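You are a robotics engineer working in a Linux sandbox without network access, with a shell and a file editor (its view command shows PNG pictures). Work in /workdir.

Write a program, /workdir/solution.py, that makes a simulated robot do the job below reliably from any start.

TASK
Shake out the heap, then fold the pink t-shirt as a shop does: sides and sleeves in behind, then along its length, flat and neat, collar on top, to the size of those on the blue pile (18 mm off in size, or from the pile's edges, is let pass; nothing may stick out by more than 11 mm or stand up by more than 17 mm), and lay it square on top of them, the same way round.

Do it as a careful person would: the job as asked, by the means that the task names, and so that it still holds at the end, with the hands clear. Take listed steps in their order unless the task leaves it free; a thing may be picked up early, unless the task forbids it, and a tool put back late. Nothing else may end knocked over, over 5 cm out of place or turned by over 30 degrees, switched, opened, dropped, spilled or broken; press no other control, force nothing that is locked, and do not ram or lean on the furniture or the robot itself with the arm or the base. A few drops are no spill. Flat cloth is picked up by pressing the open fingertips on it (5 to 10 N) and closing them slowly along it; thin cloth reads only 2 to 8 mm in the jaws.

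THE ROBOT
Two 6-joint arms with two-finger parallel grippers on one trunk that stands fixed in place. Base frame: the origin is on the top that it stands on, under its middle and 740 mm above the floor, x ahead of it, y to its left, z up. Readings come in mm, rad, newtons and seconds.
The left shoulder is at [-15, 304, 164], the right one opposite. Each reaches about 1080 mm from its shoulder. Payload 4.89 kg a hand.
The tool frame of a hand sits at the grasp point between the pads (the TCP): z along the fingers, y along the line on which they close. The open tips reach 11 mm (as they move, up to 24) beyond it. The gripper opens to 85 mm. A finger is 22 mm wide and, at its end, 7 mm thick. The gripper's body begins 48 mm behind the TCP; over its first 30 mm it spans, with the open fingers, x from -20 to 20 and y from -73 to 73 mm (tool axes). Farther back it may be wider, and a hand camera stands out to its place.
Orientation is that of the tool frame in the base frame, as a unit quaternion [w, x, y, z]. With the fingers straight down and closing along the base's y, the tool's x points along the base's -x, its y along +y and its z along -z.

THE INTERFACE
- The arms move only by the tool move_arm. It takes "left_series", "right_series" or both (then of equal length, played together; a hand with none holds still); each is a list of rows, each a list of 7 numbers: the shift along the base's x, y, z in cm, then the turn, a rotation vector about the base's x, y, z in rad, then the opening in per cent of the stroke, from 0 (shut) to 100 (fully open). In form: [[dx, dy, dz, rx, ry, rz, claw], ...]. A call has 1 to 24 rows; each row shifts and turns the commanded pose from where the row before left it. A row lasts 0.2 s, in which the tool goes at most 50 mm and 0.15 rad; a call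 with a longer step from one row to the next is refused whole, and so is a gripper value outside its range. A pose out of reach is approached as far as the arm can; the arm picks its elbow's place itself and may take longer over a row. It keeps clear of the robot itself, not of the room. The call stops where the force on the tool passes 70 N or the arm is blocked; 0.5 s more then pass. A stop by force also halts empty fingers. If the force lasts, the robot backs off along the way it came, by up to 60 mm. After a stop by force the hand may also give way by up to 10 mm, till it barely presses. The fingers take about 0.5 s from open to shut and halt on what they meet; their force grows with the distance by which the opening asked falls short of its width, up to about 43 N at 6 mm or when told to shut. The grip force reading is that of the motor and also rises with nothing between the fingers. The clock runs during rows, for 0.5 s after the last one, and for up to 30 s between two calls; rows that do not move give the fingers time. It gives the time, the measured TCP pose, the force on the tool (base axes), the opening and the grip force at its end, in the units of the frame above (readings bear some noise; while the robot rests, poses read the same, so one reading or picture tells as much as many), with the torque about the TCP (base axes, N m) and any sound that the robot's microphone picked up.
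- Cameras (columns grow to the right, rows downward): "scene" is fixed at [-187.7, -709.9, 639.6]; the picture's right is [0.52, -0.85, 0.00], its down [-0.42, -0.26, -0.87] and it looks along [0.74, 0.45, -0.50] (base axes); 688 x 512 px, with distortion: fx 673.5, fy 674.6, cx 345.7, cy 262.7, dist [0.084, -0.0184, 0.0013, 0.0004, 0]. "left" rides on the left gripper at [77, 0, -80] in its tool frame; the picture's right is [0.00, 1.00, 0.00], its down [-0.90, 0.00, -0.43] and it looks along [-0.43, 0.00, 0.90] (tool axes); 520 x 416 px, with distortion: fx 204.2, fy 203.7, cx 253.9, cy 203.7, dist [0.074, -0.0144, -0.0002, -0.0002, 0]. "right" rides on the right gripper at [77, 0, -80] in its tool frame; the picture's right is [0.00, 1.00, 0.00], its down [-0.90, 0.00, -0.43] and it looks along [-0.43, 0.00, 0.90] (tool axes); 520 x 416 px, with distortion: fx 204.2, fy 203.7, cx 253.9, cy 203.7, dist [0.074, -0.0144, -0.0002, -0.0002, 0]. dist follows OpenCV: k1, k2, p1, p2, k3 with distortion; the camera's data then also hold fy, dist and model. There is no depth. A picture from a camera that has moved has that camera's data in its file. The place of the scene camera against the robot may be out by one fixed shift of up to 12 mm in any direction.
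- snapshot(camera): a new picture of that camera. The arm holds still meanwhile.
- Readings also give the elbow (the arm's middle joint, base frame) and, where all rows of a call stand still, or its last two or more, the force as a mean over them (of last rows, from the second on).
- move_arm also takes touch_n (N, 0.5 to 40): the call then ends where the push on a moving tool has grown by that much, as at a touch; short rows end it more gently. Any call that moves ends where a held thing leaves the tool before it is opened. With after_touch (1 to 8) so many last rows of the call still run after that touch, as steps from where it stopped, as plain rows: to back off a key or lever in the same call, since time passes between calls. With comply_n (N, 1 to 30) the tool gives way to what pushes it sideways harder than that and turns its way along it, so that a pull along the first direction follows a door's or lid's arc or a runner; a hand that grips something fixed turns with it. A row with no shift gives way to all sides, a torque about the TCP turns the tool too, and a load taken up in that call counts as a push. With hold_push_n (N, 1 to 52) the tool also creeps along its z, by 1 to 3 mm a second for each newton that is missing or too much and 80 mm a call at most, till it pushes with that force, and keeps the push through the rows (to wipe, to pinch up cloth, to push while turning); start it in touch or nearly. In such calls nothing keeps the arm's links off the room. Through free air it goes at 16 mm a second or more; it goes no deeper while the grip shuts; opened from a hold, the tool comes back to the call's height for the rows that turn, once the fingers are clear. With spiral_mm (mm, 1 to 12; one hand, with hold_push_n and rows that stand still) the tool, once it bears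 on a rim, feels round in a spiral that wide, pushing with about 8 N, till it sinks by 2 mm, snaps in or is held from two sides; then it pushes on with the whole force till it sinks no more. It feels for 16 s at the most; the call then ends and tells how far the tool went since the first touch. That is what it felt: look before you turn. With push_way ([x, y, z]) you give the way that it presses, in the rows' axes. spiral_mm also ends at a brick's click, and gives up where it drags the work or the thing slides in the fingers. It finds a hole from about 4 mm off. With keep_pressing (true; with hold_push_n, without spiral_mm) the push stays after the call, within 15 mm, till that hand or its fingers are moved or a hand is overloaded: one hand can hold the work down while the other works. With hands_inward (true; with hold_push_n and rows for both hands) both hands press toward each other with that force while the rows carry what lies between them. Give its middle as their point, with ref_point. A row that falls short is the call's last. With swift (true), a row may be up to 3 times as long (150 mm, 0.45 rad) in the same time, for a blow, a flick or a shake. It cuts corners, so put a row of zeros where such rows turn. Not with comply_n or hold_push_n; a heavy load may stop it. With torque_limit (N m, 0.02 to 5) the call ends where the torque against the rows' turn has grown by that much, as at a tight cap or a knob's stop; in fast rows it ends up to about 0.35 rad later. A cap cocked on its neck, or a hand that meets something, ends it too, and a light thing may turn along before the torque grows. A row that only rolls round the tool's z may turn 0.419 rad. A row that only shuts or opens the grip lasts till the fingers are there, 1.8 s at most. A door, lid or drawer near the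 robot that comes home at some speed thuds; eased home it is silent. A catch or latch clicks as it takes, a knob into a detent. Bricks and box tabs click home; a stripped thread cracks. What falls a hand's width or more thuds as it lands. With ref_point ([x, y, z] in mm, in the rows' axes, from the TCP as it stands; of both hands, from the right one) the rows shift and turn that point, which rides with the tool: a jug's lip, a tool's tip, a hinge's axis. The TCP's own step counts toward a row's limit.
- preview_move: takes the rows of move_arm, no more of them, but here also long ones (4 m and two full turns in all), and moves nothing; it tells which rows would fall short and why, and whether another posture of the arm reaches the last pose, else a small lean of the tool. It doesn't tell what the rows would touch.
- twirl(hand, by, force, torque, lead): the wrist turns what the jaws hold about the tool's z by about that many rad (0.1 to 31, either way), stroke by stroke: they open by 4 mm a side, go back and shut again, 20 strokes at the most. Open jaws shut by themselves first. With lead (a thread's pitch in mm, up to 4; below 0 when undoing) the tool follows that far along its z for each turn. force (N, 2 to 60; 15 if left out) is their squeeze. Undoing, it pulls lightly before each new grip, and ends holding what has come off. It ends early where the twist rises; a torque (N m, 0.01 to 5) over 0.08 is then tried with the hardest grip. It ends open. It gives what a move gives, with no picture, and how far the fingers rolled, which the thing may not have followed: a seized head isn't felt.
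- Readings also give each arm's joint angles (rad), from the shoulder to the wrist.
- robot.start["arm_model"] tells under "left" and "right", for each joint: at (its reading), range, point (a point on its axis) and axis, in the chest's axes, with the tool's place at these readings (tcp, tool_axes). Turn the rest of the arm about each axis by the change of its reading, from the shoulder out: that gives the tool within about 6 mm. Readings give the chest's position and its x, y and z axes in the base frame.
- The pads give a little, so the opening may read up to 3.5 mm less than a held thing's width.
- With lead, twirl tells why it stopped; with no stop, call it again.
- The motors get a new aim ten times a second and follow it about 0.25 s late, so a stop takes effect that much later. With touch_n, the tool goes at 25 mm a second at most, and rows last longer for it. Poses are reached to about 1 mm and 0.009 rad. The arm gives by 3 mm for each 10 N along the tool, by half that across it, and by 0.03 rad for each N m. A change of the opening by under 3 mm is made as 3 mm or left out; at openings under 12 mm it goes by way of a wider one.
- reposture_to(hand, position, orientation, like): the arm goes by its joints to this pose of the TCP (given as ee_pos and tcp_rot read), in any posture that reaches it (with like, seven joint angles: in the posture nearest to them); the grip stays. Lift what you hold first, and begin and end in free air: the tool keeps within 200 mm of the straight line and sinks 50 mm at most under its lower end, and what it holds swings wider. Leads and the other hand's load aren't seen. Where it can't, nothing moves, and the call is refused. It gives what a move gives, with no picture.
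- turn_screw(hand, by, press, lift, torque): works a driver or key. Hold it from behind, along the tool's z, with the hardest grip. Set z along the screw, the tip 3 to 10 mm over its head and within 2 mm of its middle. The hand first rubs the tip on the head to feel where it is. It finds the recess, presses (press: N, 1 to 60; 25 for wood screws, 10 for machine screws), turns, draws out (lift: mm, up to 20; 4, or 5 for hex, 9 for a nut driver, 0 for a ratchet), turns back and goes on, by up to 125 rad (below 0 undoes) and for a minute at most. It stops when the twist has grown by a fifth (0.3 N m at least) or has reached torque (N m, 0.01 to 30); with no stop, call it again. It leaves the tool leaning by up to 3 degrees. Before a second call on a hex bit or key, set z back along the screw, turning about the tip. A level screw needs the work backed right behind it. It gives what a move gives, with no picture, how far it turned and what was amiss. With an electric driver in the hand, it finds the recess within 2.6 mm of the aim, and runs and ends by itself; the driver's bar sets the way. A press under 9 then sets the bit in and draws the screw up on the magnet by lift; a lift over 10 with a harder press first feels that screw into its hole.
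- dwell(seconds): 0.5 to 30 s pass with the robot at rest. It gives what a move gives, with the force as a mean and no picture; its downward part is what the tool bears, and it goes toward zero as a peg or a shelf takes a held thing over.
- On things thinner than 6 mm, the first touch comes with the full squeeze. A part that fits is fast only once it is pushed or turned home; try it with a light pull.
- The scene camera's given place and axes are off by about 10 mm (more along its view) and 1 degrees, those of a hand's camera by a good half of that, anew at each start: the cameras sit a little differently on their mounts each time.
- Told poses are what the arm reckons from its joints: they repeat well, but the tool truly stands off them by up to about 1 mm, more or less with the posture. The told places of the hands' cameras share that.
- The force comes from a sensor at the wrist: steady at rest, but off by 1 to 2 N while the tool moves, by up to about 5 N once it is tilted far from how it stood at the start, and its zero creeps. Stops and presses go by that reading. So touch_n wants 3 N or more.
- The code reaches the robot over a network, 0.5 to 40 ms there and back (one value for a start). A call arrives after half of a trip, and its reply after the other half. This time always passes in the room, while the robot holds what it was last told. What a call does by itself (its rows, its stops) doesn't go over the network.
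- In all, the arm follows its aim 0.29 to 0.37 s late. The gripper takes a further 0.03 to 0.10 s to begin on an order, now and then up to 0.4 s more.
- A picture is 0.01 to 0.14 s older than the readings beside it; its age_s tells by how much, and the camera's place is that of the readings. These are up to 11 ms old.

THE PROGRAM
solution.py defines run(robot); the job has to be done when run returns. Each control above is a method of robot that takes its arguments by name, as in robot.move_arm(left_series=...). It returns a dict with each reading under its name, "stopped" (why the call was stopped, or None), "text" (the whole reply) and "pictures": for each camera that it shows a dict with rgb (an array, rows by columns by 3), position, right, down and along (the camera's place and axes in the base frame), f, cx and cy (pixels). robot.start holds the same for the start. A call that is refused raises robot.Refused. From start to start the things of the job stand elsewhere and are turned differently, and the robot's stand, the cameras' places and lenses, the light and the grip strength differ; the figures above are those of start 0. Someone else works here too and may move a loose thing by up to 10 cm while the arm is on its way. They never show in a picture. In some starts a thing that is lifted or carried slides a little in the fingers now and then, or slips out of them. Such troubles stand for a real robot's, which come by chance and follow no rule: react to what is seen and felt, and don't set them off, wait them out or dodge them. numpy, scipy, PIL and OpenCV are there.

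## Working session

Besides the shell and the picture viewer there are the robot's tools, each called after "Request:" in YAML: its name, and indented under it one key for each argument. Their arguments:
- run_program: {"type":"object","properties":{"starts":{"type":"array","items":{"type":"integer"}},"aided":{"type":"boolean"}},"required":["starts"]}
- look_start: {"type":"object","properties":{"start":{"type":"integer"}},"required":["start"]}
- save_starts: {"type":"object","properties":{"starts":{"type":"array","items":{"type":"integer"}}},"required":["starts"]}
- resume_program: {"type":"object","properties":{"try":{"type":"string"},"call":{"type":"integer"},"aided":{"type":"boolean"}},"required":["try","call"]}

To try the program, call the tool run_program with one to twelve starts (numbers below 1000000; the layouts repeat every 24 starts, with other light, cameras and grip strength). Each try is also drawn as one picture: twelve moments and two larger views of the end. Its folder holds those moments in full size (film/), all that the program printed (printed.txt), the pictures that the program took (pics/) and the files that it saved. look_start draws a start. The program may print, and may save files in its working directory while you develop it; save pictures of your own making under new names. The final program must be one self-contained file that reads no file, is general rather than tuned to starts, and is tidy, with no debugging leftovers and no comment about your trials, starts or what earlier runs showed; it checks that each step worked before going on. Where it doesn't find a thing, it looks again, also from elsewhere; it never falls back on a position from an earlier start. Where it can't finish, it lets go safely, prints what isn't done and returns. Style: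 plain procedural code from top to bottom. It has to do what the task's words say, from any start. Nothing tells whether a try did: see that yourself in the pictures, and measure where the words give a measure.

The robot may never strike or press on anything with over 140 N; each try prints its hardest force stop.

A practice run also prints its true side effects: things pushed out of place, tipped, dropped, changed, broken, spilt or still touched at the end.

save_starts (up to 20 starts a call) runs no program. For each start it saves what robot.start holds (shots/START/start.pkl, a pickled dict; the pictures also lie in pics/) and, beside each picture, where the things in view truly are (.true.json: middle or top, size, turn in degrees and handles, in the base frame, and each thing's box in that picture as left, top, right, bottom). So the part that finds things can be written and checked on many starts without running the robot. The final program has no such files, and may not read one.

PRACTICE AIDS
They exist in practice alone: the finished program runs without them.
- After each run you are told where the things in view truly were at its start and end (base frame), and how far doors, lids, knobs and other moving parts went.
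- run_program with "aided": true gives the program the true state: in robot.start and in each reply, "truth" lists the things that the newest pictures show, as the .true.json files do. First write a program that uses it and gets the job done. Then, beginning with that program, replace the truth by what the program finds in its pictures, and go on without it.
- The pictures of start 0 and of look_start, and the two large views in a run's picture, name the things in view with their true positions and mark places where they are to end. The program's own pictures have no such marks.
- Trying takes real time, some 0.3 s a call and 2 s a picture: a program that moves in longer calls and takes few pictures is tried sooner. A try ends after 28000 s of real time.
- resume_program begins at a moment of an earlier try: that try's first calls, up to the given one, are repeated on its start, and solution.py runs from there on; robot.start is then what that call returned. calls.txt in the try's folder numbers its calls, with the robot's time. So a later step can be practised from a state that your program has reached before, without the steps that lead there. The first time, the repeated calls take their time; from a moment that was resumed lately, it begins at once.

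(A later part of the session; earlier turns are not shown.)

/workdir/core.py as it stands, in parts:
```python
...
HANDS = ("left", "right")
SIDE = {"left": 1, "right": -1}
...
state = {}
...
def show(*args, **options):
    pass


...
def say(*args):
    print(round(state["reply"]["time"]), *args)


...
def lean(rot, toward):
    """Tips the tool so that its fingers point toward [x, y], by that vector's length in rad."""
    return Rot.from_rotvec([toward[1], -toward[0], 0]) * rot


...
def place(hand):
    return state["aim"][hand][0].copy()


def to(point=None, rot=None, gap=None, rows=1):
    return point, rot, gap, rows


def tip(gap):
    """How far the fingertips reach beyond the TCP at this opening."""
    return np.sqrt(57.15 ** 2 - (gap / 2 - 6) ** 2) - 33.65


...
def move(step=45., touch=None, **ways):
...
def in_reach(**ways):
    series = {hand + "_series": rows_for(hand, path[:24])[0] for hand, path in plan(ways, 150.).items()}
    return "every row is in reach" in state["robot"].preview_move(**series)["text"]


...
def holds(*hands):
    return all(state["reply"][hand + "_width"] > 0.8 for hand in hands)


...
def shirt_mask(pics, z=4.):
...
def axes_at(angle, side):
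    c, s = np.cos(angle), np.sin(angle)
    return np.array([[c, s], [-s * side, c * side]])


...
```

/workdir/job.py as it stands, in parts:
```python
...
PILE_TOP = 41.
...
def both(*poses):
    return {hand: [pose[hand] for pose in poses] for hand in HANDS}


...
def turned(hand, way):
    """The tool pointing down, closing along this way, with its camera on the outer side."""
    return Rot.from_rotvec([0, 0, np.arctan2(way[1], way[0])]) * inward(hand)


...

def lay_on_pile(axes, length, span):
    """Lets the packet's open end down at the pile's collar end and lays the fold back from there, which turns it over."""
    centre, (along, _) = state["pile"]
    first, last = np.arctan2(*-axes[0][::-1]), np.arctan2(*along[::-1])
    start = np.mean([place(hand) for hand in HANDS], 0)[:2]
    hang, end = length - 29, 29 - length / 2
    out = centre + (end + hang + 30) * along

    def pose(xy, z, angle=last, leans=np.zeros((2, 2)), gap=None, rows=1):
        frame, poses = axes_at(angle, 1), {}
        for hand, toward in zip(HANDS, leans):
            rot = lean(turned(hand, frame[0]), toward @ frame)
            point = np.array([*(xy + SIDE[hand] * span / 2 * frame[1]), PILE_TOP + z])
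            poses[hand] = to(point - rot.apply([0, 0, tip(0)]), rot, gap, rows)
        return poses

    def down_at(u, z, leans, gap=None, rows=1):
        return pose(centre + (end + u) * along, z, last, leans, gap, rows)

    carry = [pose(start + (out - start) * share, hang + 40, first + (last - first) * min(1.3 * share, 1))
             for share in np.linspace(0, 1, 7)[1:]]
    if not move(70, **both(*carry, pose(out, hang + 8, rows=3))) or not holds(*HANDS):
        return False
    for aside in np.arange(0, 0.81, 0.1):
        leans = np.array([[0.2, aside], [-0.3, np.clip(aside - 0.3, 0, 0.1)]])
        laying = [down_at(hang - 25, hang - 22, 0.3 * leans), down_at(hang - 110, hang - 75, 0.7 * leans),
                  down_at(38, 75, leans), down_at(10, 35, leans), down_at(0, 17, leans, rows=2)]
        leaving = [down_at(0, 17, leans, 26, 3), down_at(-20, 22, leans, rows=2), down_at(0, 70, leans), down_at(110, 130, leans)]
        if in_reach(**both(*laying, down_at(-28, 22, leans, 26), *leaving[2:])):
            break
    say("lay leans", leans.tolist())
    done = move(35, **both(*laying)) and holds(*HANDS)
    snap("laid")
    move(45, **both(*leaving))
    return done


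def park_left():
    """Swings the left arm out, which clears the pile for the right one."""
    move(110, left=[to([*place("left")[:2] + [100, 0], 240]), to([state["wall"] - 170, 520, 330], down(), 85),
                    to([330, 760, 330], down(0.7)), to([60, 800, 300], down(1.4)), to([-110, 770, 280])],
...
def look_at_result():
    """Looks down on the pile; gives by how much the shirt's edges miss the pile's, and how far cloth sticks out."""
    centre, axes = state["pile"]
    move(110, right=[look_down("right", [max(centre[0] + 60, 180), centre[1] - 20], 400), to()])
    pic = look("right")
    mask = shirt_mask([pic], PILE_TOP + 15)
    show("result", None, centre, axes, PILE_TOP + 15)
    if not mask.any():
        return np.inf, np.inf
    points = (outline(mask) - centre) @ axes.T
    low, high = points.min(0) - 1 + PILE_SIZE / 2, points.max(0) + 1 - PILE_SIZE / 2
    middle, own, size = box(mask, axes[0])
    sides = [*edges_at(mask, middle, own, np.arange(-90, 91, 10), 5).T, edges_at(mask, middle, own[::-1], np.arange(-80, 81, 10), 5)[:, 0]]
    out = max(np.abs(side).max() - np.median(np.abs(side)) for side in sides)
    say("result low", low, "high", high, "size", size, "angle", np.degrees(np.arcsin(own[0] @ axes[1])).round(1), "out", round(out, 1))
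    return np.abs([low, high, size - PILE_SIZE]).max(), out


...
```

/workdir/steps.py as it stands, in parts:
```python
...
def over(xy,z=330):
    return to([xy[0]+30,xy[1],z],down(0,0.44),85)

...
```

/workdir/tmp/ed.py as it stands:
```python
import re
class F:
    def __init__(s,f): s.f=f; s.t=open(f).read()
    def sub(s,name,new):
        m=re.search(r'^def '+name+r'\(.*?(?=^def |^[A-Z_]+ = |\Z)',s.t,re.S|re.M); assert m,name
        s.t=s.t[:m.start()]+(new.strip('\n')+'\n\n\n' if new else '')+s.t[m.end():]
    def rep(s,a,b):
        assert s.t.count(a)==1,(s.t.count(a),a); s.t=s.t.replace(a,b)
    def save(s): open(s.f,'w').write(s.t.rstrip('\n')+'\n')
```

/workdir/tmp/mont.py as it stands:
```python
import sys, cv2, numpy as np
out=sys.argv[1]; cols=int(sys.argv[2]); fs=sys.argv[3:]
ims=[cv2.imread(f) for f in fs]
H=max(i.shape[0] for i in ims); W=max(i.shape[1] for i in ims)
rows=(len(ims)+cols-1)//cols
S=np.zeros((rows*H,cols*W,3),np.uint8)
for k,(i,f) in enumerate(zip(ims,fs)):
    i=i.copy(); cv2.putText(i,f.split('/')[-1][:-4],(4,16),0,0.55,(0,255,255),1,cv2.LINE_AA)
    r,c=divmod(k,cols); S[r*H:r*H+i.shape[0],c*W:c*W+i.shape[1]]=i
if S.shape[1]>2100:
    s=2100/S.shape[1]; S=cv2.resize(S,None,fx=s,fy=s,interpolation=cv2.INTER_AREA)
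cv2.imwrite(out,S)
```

```bash
cd /workdir; ls runs/047_start11; python3 tmp/mont.py tmp/m.png 3 runs/047_start11/c4*.png runs/047_start11/s4*.png; cut -c1-260 runs/047_start11/log.txt | head -30
```

```text
c42_result.png
c43_side.png
c44_result.png
c45_side.png
calls.txt
film
film.png
log.txt
p41.pkl
p42.pkl
p43.pkl
p44.pkl
p45.pkl
pics
printed.txt
s41_laid.png
solution.py
TRUTH 41 {'centre': [289.0, -114.0, 10.0], 'top_z': 31.0, 'own_corners': [[311.0, 13.0, 12.0], [210.0, -8.0, 5.0], [338.0, -77.0, 9.0], [238.0, -113.0, 11.0]], 'lies_open': 0.28, 'neck': [252.0, 2.0, 2.0]}
[8s t=204.5] L[ 388 -156  213] F[ 0.1 -0.2 -0.4] w40.0 g0.0 R[ 240 -272  212] F[ 0.   0.5 -0.1] w40.4 g0.1 
[10s t=206.8] L[ 391 -198   52] F[-0.6  0.   0.1] w40.0 g0.0 R[ 240 -235   53] F[-0.4  0.   0.3] w40.4 g0.1 
[31s t=208.8] L[ 390 -198   28] F[0.  0.7 1.8] w40.0 g0.0 R[ 240 -235   28] F[-2.   0.2  4.4] w40.4 g0.5 
[67s t=211.5] L[ 381 -166   54] F[-0.7 -0.3 -0.5] w7.2 g27.3 R[ 228 -205   53] F[ 0.3 -0.2 -0.4] w6.5 g24.4 
[93s t=213.8] L[358 -78 319] F[-0.2 -0.6 -0.8] w7.2 g27.0 R[ 204 -116  319] F[ 0.3 -0.2 -0.5] w6.5 g24.8 
[123s t=217.2] L[355 219 289] F[ 0.1 -0.5 -0.1] w6.8 g26.2 R[300  70 289] F[-0.2  0.6  0.2] w6.5 g24.2 
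[169s t=220.4] L[114 292  78] F[ 0.6 -1.6  3.4] w6.8 g26.8 R[ 73 150  81] F[0.8 1.3 2.3] w6.5 g24.0 
[203s t=223.9] L[218 256 190] F[-1.1 -0.8 -0.2] w25.9 g0.0 R[176 112 192] F[-0.6  0.7 -0.7] w26.4 g0.0 
[217s t=228.2] L[-110  769  280] F[ 0.3 -0.3 -0.2] w85.2 g0.0 R[276  73 239] F[ 0.   0.8 -0.5] w26.4 g0.1 
[219s t=230.1] L[-110  769  280] F[ 0.2 -0.1 -0.1] w85.2 g0.1 R[279 178 294] F[-0.6  1.1 -0.5] w85.2 g0.0 
TRUTH 42 {'centre': [177.0, 199.0, 53.0], 'top_z': 79.0, 'own_corners': [[305.0, 240.0, 50.0], [253.0, 98.0, 43.0], [235.0, 225.0, 52.0], [209.0, 163.0, 47.0]], 'lies_open': 0.3, 'neck': [290.0, 133.0, 41.0]}
[223s t=232.8] L[-110  769  280] F[ 0.5 -0.4 -0.3] w85.2 g0.0 R[ 353 -133  129] F[ 0.1  1.2 -1.3] w85.2 g0.1 
TRUTH 43 {'centre': [177.0, 199.0, 53.0], 'top_z': 79.0, 'own_corners': [[305.0, 240.0, 50.0], [253.0, 98.0, 43.0], [235.0, 225.0, 52.0], [209.0, 163.0, 47.0]], 'lies_open': 0.3, 'neck': [290.0, 133.0, 41.0]}
[227s t=234.4] L[-110  769  280] F[ 0.4 -0.3 -0.3] w85.2 g0.0 R[ 353 -133  260] F[ 0.1 -0.1 -0.6] w85.2 g0.0 
[284s t=240.2] L[-110  770  280] F[ 0.3 -0.2 -0.2] w85.2 g0.0 R[287 236  86] F[-0.3 -0.2  0.5] w35.5 g0.1 
[365s t=245.7] L[-110  769  280] F[ 0.5 -0.1 -0.3] w85.2 g0.0 R[153 182 110] F[0.7 0.5 0.4] w35.5 g0.0 
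[454s t=251.2] L[-110  770  280] F[ 0.7 -0.4 -0.3] w85.2 g0.1 R[ 59 164 110] F[ 0.1  0.3 -0.3] w35.5 g0.0 
[473s t=253.5] L[-110  769  280] F[ 0.4 -0.3 -0.1] w85.2 g0.1 R[ 84 233 190] F[ 0.  -0.3 -0.7] w35.5 g0.0 
[476s t=255.0] L[-110  769  280] F[ 0.5 -0.4 -0.3] w85.2 g0.0 R[278 177 294] F[-0.7  1.1 -0.5] w85.2 g0.0 
TRUTH 44 {'centre': [176.0, 198.0, 52.0], 'top_z': 75.0, 'own_corners': [[304.0, 240.0, 47.0], [251.0, 98.0, 43.0], [234.0, 225.0, 51.0], [208.0, 162.0, 47.0]], 'lies_open': 0.31, 'neck': [290.0, 131.0, 41.0]}
[480s t=257.8] L[-110  769  280] F[ 0.5 -0.2 -0.1] w85.2 g0.0 R[ 353 -134  129] F[-0.7  2.2 -1.3] w85.2 g0.1 
TRUTH 45 {'centre': [176.0, 198.0, 52.0], 'top_z': 75.0, 'own_corners': [[304.0, 240.0, 47.0], [251.0, 98.0, 43.0], [234.0, 225.0, 51.0], [208.0, 162.0, 47.0]], 'lies_open': 0.31, 'neck': [290.0, 131.0, 41.0]}
```

View /workdir/tmp/m.png

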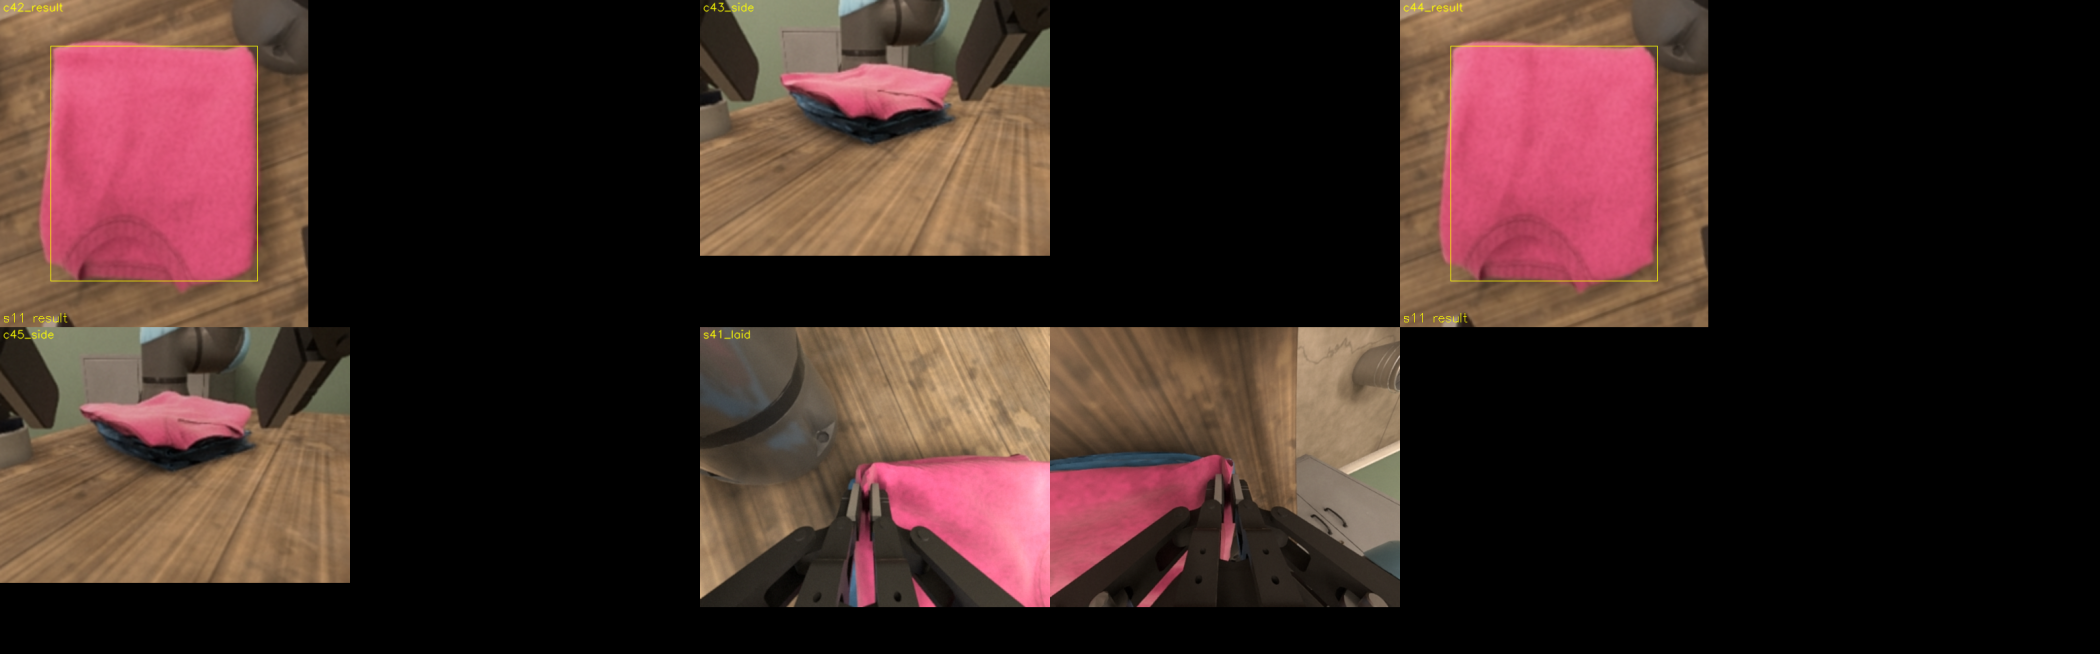

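```bash
cd /workdir; cat > tmp/e1.py <<'E'
import sys; sys.path.insert(0,'tmp')
from ed import F
f=F('job.py')
f.sub('lay_on_pile','''
def lay_on_pile(axes, length, span):
    """Lets the packet's open end down at the pile's collar end and lays the fold back from there, which turns it over."""
    centre, (along, _) = state["pile"]
    first, last = np.arctan2(*-axes[0][::-1]), np.arctan2(*along[::-1])
    start = np.mean([place(hand) for hand in HANDS], 0)[:2]
    hang, end = length - 27, centre + (29 - length / 2) * along
    out = end + (hang + 30) * along

    def pose(xy, z, angle=last, leans=np.zeros((2, 2)), gap=None, rows=1):
        frame, poses = axes_at(angle, 1), {}
        for hand, toward in zip(HANDS, leans):
            rot = lean(turned(hand, frame[0]), toward @ frame)
            point = np.array([*(xy + SIDE[hand] * span / 2 * frame[1]), PILE_TOP + z + 10 + 5 * toward[1]])
            poses[hand] = to(point - rot.apply([0, 0, tip(0) - 10]), rot, gap, rows)
        return poses

    def near_end(most, steps):
        """The wrists lean apart, and away from the left arm's base as they come near it."""
        poses = []
        for u, z, gap, rows in steps:
            aside = max(most - 0.0035 * u, 0)
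            leans = np.array([[0.2, aside], [-0.3, np.clip(aside - 0.3, 0, 0.1)]]) * np.clip(2 - u / 110, 0, 1)
            poses.append(pose(end + u * along, z, last, leans, gap, rows))
        return both(*poses)

    carry = [pose(start + (out - start) * share, hang + 40, first + (last - first) * min(1.3 * share, 1))
             for share in np.linspace(0, 1, 7)[1:]]
    if not move(70, **both(*carry, pose(out, hang + 8, rows=3))) or not holds(*HANDS):
        return False
    laying = [(hang - 25, hang - 22, 0, 1), (hang - 110, hang - 75, 0, 1), (38, 75, 0, 1), (10, 35, 0, 1), (0, 17, 0, 2)]
    leaving = [(0, 17, 26, 3), (-18, 22, 26, 2), (-14, 42, 26, 1), (-6, 42, 26, 1), (-6, 0, 26, 2), (-6, 0, 26, 1),
               (-6, 55, 26, 2), (110, 130, 26, 1)]
    most = next((most for most in np.arange(0, 0.7, 0.07) if in_reach(**near_end(most - 0.03, [
        (*step[:3], 1) for step in laying + leaving]))), 0.7)
    say("lay leans", most)
    done = move(35, **near_end(most, laying)) and holds(*HANDS)
    move(45, **near_end(most, leaving))
    return done
''')
f.rep('''shirt_mask([pic], PILE_TOP + 15)
    show("result", None, centre, axes, PILE_TOP + 15)''','''shirt_mask([pic], PILE_TOP + 19)
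    show("result", None, centre, axes, PILE_TOP + 19)''')
f.save()
E
python3 tmp/e1.py; cat tmp/mont.py
```

```text
import sys, cv2, numpy as np
out=sys.argv[1]; cols=int(sys.argv[2]); fs=sys.argv[3:]
ims=[cv2.imread(f) for f in fs]
H=max(i.shape[0] for i in ims); W=max(i.shape[1] for i in ims)
rows=(len(ims)+cols-1)//cols
S=np.zeros((rows*H,cols*W,3),np.uint8)
for k,(i,f) in enumerate(zip(ims,fs)):
    i=i.copy(); cv2.putText(i,f.split('/')[-1][:-4],(4,16),0,0.55,(0,255,255),1,cv2.LINE_AA)
    r,c=divmod(k,cols); S[r*H:r*H+i.shape[0],c*W:c*W+i.shape[1]]=i
if S.shape[1]>2100:
    s=2100/S.shape[1]; S=cv2.resize(S,None,fx=s,fy=s,interpolation=cv2.INTER_AREA)
cv2.imwrite(out,S)
```

Request:
resume_program:
  try: "035_start11"
  call: 96
  aided: true

```text
start 11: the program ran to its end; ended at 254 s after 48 calls; force stops 0; side effects: none; picture: runs/048_start11/film.png
truly, at the start (base frame, mm): pink t-shirt middle [415.0, -355.0, 35.0], its own corners (two of the hem, then the upper outer ends) [[340.0, -383.0, 2.0], [402.0, -336.0, 1.0], [470.0, -439.0, 1.0], [330.0, -312.0, 3.0]], the middle of its top edge [521.0, -366.0, 2.0], 18% lying open
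truly, at the end (base frame, mm): pink t-shirt middle [176.0, 200.0, 51.0], its own corners (two of the hem, then the upper outer ends) [[306.0, 245.0, 47.0], [252.0, 92.0, 43.0], [233.0, 227.0, 51.0], [210.0, 163.0, 47.0]], the middle of its top edge [289.0, 129.0, 42.0], 31% lying open; folded blue t-shirt middle [185.0, 197.0, 31.0], turned -110.0 degrees; folded blue t-shirt middle [195.0, 199.0, 10.0], turned -113.0 degrees
215 lay leans 0.56
220.5 ["stopped in row 6 (left hand): the arm was blocked (arm near the robot's body); the commanded pose is now the measured one"]
(np.float64(246.39706829171791), np.float64(160.01498037407367)) True
   top 79.0
227 result low [-6.1 -9.9] high [12.1  5.5] size [257.  230.5] angle -3.2 out 3.4
231 pats 11
   top 76.0
252 result low [ -5.8 -12.3] high [10.9  6.2] size [255.6 233.2] angle -2.8 out 4.9
```

```bash
cd /workdir; python3 tmp/mont.py tmp/m.png 4 runs/048_start11/c4*.png runs/035_start11/c2*packet.png runs/042_start11/c4*.png; cut -c1-300 runs/048_start11/log.txt | head -12; ls runs/042_start11 runs/041_start11; cat runs/042_start11/printed.txt; grep TRUTH runs/04[123]_start11/log.txt | cut -c1-260
```

```text
TRUTH 41 {'centre': [289.0, -114.0, 10.0], 'top_z': 31.0, 'own_corners': [[311.0, 13.0, 12.0], [210.0, -8.0, 5.0], [338.0, -77.0, 9.0], [238.0, -113.0, 11.0]], 'lies_open': 0.28, 'neck': [252.0, 2.0, 2.0]}
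[9s t=204.7] L[ 388 -156  213] F[ 0.2 -0.3 -0.4] w40.0 g0.0 R[ 240 -271  212] F[-0.2  0.8  0. ] w40.4 g0.1 
[10s t=206.0] L[ 390 -198   52] F[-0.2 -0.4  0.8] w40.0 g0.0 R[ 240 -235   53] F[0.  0.7 0. ] w40.4 g0.1 
[18s t=207.1] L[ 390 -198   28] F[-0.7  0.8  2.1] w40.0 g0.1 R[ 240 -235   28] F[-2.   0.6  4.1] w40.4 g0.5 
[55s t=209.8] L[ 381 -167   54] F[ 0.1 -0.2 -0.1] w6.8 g28.0 R[ 228 -205   53] F[ 0.  -0.2 -0.6] w6.5 g26.5 
[94s t=212.1] L[358 -77 320] F[-0.4 -0.5 -0.4] w6.8 g27.7 R[ 205 -116  319] F[ 0.4  0.7 -0.8] w6.5 g26.9 
[146s t=215.4] L[357 218 292] F[-0.2 -1.   0.2] w6.8 g27.1 R[302  69 291] F[ 0.5  0.6 -0.1] w6.0 g27.0 
[204s t=218.7] L[118 298  83] F[-0.9 -2.8  1.7] w6.5 g26.6 R[ 71 152  82] F[1.5 2.5 2.2] w6.0 g26.5 
[220s t=220.5] L[114 299  83] F[-0.5 -0.8 -0.2] w26.4 g0.0 R[ 67 153  82] F[-1.1  0.7 -0.2] w25.9 g0.1 ["stopped in row 6 (left hand): the arm was blocked (arm near the robot's body); the commanded pose is now the measured one"]
[240s t=224.8] L[-110  770  281] F[0.3 0.3 0.7] w85.2 g0.0 R[167 113 240] F[-0.1  0.9 -1.7] w25.9 g0.0 
[243s t=226.7] L[-109  770  280] F[0.4 0.2 0.4] w85.2 g0.1 R[280 177 294] F[-0.2  0.5 -0.1] w85.2 g0.2 
TRUTH 42 {'centre': [178.0, 201.0, 53.0], 'top_z': 79.0, 'own_corners': [[308.0, 242.0, 50.0], [254.0, 94.0, 43.0], [234.0, 227.0, 52.0], [211.0, 163.0, 47.0]], 'lies_open': 0.3, 'neck': [290.0, 131.0, 41.0]}
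runs/041_start11:
c42_before.png
c43_result.png
c44_side.png
c45_result.png
c46_side.png
calls.txt
film
film.png
log.txt
p41.pkl
p42.pkl
p43.pkl
p44.pkl
p45.pkl
p46.pkl
pics
printed.txt
s41_carry.png
solution.py

runs/042_start11:
c42_before.png
c43_result.png
c44_side.png
c45_result.png
c46_side.png
calls.txt
film
film.png
log.txt
p41.pkl
p42.pkl
p43.pkl
p44.pkl
p45.pkl
p46.pkl
pics
printed.txt
s41_carry.png
s41_park.png
solution.py
True
225.6 ['left hand out of reach, approached as far as the arm can: row 22 (row 22: joint 6 at its end (1 is at the shoulder); short by 5.0 mm and 0.175 rad)']
[138.0, 303.1, 565.1]
228 fold at 21.032199214094913 1.3570316152382347
231.2 ['right hand out of reach, approached as far as the arm can: row 14 (row 14: joint 6 at its end (1 is at the shoulder); short by 11.0 mm and 0.314 rad)']
232.1 ['right hand out of reach, approached as far as the arm can: row 1 (row 1: joint 6 at its end (1 is at the shoulder); short by 22.0 mm and 0.087 rad)']
False
   top 72.0
236 low [144.7  -1.4] high [129.1  -0.1] size [228.4 216.2] angle -0.6
240 pats 11
   top 71.0
260 low [146.3  -3.1] high [131.   -0.1] size [229.1 217. ] angle 1.6
runs/041_start11/log.txt:TRUTH 41 {'centre': [289.0, -114.0, 10.0], 'top_z': 31.0, 'own_corners': [[311.0, 13.0, 12.0], [210.0, -8.0, 5.0], [338.0, -77.0, 9.0], [238.0, -113.0, 11.0]], 'lies_open': 0.28, 'neck': [252.0, 2.0, 2.0]}
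runs/041_start11/log.txt:TRUTH 42 {'centre': [311.0, 151.0, 34.0], 'top_z': 70.0, 'own_corners': [[429.0, 187.0, 6.0], [375.0, 55.0, 10.0], [362.0, 179.0, 14.0], [330.0, 117.0, 5.0]], 'lies_open': 0.28, 'neck': [421.0, 99.0, 2.0]}
runs/041_start11/log.txt:TRUTH 43 {'centre': [311.0, 151.0, 34.0], 'top_z': 70.0, 'own_corners': [[429.0, 187.0, 6.0], [375.0, 55.0, 10.0], [362.0, 179.0, 14.0], [330.0, 117.0, 5.0]], 'lies_open': 0.28, 'neck': [421.0, 99.0, 2.0]}
runs/041_start11/log.txt:TRUTH 44 {'centre': [311.0, 151.0, 34.0], 'top_z': 70.0, 'own_corners': [[429.0, 187.0, 6.0], [375.0, 55.0, 10.0], [362.0, 179.0, 14.0], [330.0, 117.0, 5.0]], 'lies_open': 0.28, 'neck': [421.0, 99.0, 2.0]}
runs/041_start11/log.txt:TRUTH 45 {'centre': [312.0, 150.0, 33.0], 'top_z': 69.0, 'own_corners': [[430.0, 188.0, 6.0], [375.0, 54.0, 9.0], [363.0, 179.0, 12.0], [331.0, 117.0, 5.0]], 'lies_open': 0.28, 'neck': [422.0, 97.0, 2.0]}
runs/041_start11/log.txt:TRUTH 46 {'centre': [312.0, 150.0, 33.0], 'top_z': 69.0, 'own_corners': [[430.0, 188.0, 6.0], [375.0, 54.0, 9.0], [363.0, 179.0, 12.0], [331.0, 117.0, 5.0]], 'lies_open': 0.28, 'neck': [422.0, 97.0, 2.0]}
runs/042_start11/log.txt:TRUTH 41 {'centre': [289.0, -114.0, 10.0], 'top_z': 31.0, 'own_corners': [[311.0, 13.0, 12.0], [210.0, -8.0, 5.0], [338.0, -77.0, 9.0], [238.0, -113.0, 11.0]], 'lies_open': 0.28, 'neck': [252.0, 2.0, 2.0]}
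runs/042_start11/log.txt:TRUTH 42 {'centre': [312.0, 151.0, 34.0], 'top_z': 72.0, 'own_corners': [[431.0, 201.0, 7.0], [381.0, 48.0, 10.0], [362.0, 170.0, 19.0], [341.0, 124.0, 5.0]], 'lies_open': 0.29, 'neck': [422.0, 90.0, 2.0]}
runs/042_start11/log.txt:TRUTH 43 {'centre': [312.0, 151.0, 34.0], 'top_z': 72.0, 'own_corners': [[431.0, 201.0, 7.0], [381.0, 48.0, 10.0], [362.0, 170.0, 19.0], [341.0, 124.0, 5.0]], 'lies_open': 0.29, 'neck': [422.0, 90.0, 2.0]}
runs/042_start11/log.txt:TRUTH 44 {'centre': [312.0, 151.0, 34.0], 'top_z': 72.0, 'own_corners': [[431.0, 201.0, 7.0], [381.0, 48.0, 10.0], [362.0, 170.0, 19.0], [341.0, 124.0, 5.0]], 'lies_open': 0.29, 'neck': [422.0, 90.0, 2.0]}
runs/042_start11/log.txt:TRUTH 45 {'centre': [314.0, 150.0, 33.0], 'top_z': 71.0, 'own_corners': [[431.0, 202.0, 7.0], [381.0, 48.0, 11.0], [363.0, 170.0, 18.0], [342.0, 124.0, 5.0]], 'lies_open': 0.29, 'neck': [423.0, 89.0, 2.0]}
runs/042_start11/log.txt:TRUTH 46 {'centre': [314.0, 150.0, 33.0], 'top_z': 71.0, 'own_corners': [[431.0, 202.0, 7.0], [381.0, 48.0, 11.0], [363.0, 170.0, 18.0], [342.0, 124.0, 5.0]], 'lies_open': 0.29, 'neck': [423.0, 89.0, 2.0]}
runs/043_start11/log.txt:TRUTH 41 {'centre': [289.0, -114.0, 10.0], 'top_z': 31.0, 'own_corners': [[311.0, 13.0, 12.0], [210.0, -8.0, 5.0], [338.0, -77.0, 9.0], [238.0, -113.0, 11.0]], 'lies_open': 0.28, 'neck': [252.0, 2.0, 2.0]}
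runs/043_start11/log.txt:TRUTH 42 {'centre': [310.0, 151.0, 33.0], 'top_z': 71.0, 'own_corners': [[425.0, 198.0, 5.0], [379.0, 49.0, 1.0], [359.0, 183.0, 12.0], [338.0, 122.0, 5.0]], 'lies_open': 0.29, 'neck': [421.0, 93.0, 2.0]}
runs/043_start11/log.txt:TRUTH 43 {'centre': [183.0, 196.0, 52.0], 'top_z': 77.0, 'own_corners': [[311.0, 230.0, 42.0], [260.0, 87.0, 48.0], [239.0, 223.0, 54.0], [225.0, 161.0, 47.0]], 'lies_open': 0.29, 'neck': [284.0, 132.0, 29.0]}
runs/043_start11/log.txt:TRUTH 44 {'centre': [183.0, 196.0, 52.0], 'top_z': 77.0, 'own_corners': [[311.0, 230.0, 42.0], [260.0, 87.0, 48.0], [239.0, 223.0, 54.0], [225.0, 161.0, 47.0]], 'lies_open': 0.29, 'neck': [284.0, 132.0, 29.0]}
runs/043_start11/log.txt:TRUTH 45 {'centre': [185.0, 191.0, 50.0], 'top_z': 73.0, 'own_corners': [[312.0, 229.0, 40.0], [259.0, 83.0, 32.0], [241.0, 219.0, 53.0], [227.0, 157.0, 47.0]], 'lies_open': 0.29, 'neck': [283.0, 127.0, 23.0]}
runs/043_start11/log.txt:TRUTH 46 {'centre': [185.0, 191.0, 50.0], 'top_z': 73.0, 'own_corners': [[312.0, 229.0, 40.0], [259.0, 83.0, 32.0], [241.0, 219.0, 53.0], [227.0, 157.0, 47.0]], 'lies_open': 0.29, 'neck': [283.0, 127.0, 23.0]}
```

View /workdir/tmp/m.png

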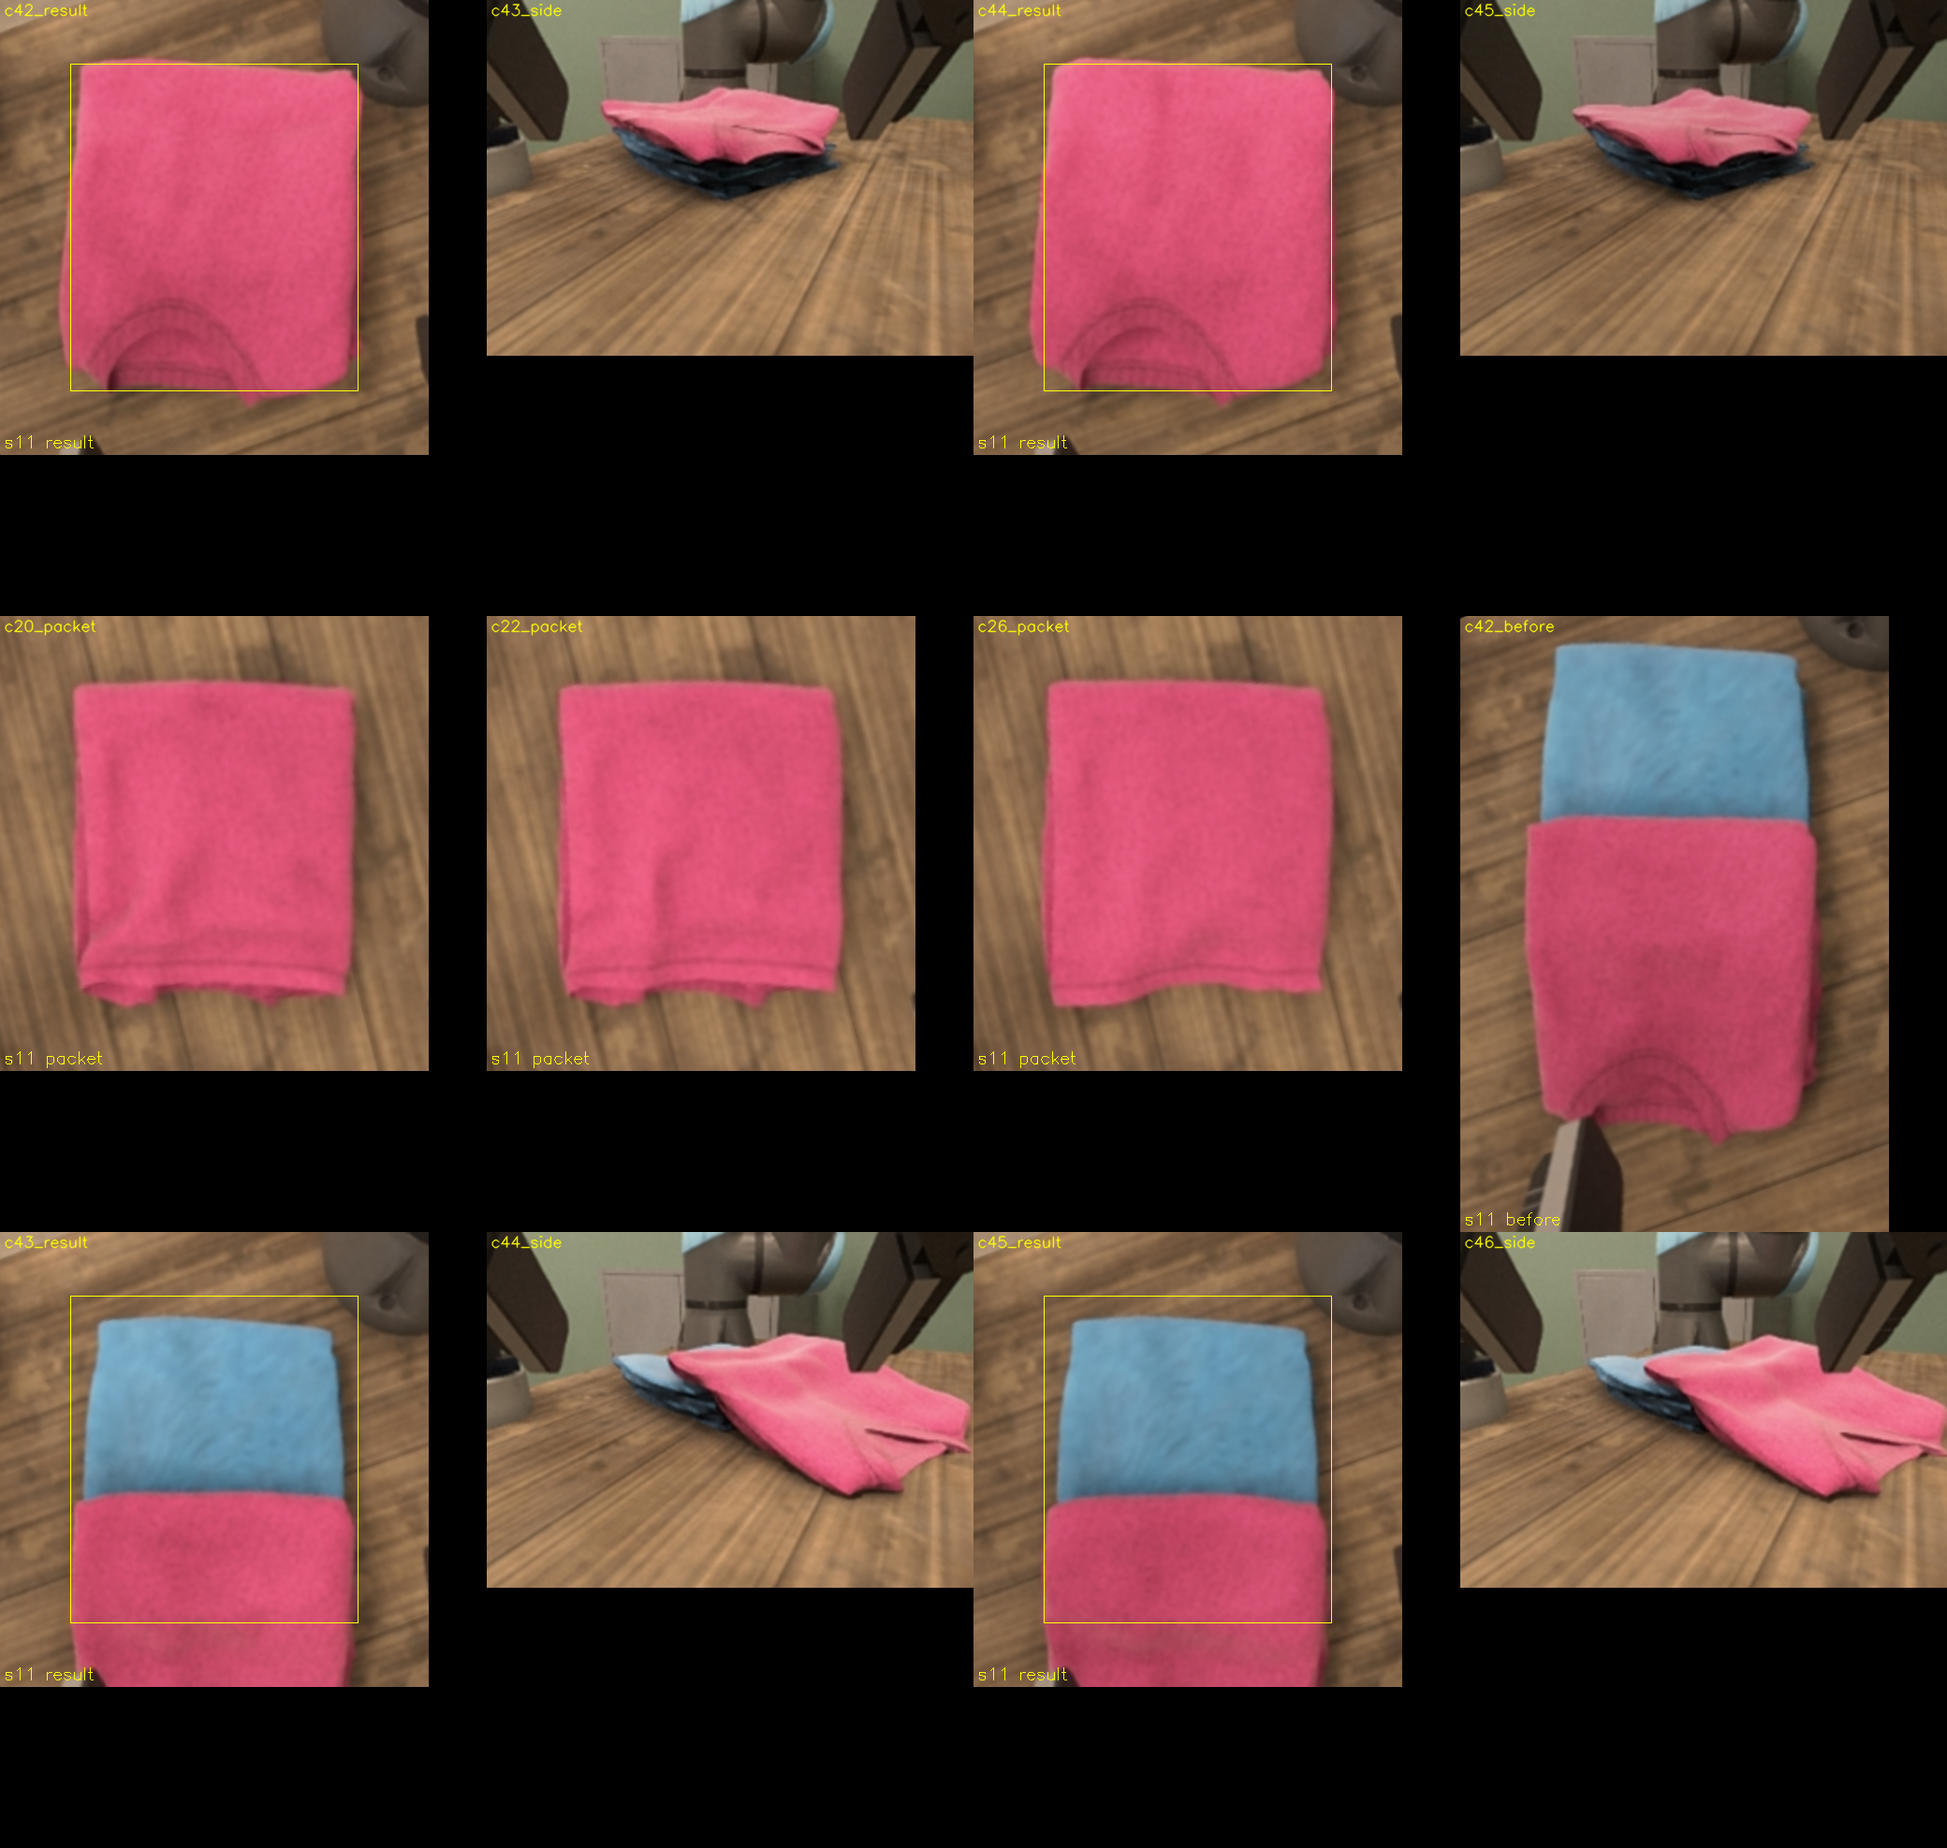

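```bash
cd /workdir; cat > tmp/e1.py <<'E'
import sys; sys.path.insert(0,'tmp')
from ed import F
f=F('job.py')
f.rep('''np.array([*(xy + SIDE[hand] * span / 2 * frame[1]), PILE_TOP''','''np.array([*(xy + np.array([-22 * toward[0], SIDE[hand] * span / 2]) @ frame), PILE_TOP''')
f.rep('''    leaving = [(0, 17, 26, 3), (-18, 22, 26, 2), (-14, 42, 26, 1), (-6, 42, 26, 1), (-6, 0, 26, 2), (-6, 0, 26, 1),
               (-6, 55, 26, 2), (110, 130, 26, 1)]
''','''    leaving = [(0, 17, 30, 3), (0, 52, 30, 3), (0, 6, 30, 3), (0, 6, 30, 1), (4, 55, 30, 2), (110, 130, 30, 1)]
''')
f.rep("most - 0.03","most - 0.1")
f.rep("np.arange(0, 0.7, 0.07)","np.arange(0, 0.75, 0.05)")
f.rep("]))), 0.7)","]))), 0.75)")
f.save()
E
python3 tmp/e1.py
```

```text
(no output)
```

Request:
resume_program:
  try: "035_start11"
  call: 96
  aided: true

```text
start 11: the program ran to its end; ended at 257 s after 53 calls; force stops 0; side effects: none; picture: runs/049_start11/film.png
truly, at the start (base frame, mm): pink t-shirt middle [415.0, -355.0, 35.0], its own corners (two of the hem, then the upper outer ends) [[340.0, -383.0, 2.0], [402.0, -336.0, 1.0], [470.0, -439.0, 1.0], [330.0, -312.0, 3.0]], the middle of its top edge [521.0, -366.0, 2.0], 18% lying open
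truly, at the end (base frame, mm): pink t-shirt middle [176.0, 202.0, 51.0], its own corners (two of the hem, then the upper outer ends) [[302.0, 251.0, 47.0], [256.0, 87.0, 43.0], [234.0, 232.0, 51.0], [207.0, 166.0, 47.0]], the middle of its top edge [291.0, 139.0, 42.0], 31% lying open; folded blue t-shirt middle [185.0, 197.0, 31.0], turned -110.0 degrees; folded blue t-shirt middle [195.0, 199.0, 10.0], turned -113.0 degrees
215 lay leans 0.65
(np.float64(246.39706829171791), np.float64(160.01498037407367)) True
   top 78.0
229 result low [-2.7 -8.2] high [9.4 7.2] size [255.3 230.5] angle -0.6 out 3.0
233 pats 11
   top 72.0
254 result low [-2.9 -9.9] high [10.   8.1] size [256.5 232.9] angle -0.4 out 3.6
```

```bash
cd /workdir; python3 tmp/mont.py tmp/m.png 4 runs/049_start11/c4*.png; cut -c1-300 runs/049_start11/log.txt | sed -n 7,12p
```

```text
[217s t=215.2] L[357 218 291] F[ 0.1 -0.7  0.2] w6.8 g26.1 R[302  69 291] F[0.6 0.5 0.8] w6.5 g27.2 
[298s t=218.8] L[113 298  82] F[-0.8 -4.3  2. ] w6.8 g26.6 R[ 77 150  81] F[1.1 3.3 2.1] w6.0 g26.8 
[371s t=222.7] L[219 265 195] F[ 0.2 -0.3 -0.2] w30.0 g0.1 R[180 113 193] F[-0.5  0.6 -0.3] w30.0 g0.1 
[390s t=227.0] L[-111  770  281] F[0.3 0.  0. ] w84.8 g0.0 R[281  73 240] F[ 0.2  0.9 -0.6] w30.0 g0.0 
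[392s t=228.7] L[-110  770  281] F[ 0.  -0.3 -0.4] w84.8 g0.1 R[280 176 294] F[-0.7  0.7 -0.2] w85.2 g0.1 
TRUTH 42 {'centre': [177.0, 203.0, 52.0], 'top_z': 78.0, 'own_corners': [[303.0, 250.0, 48.0], [257.0, 90.0, 43.0], [234.0, 232.0, 51.0], [208.0, 167.0, 47.0]], 'lies_open': 0.31, 'neck': [292.0, 140.0, 42.0]}
```

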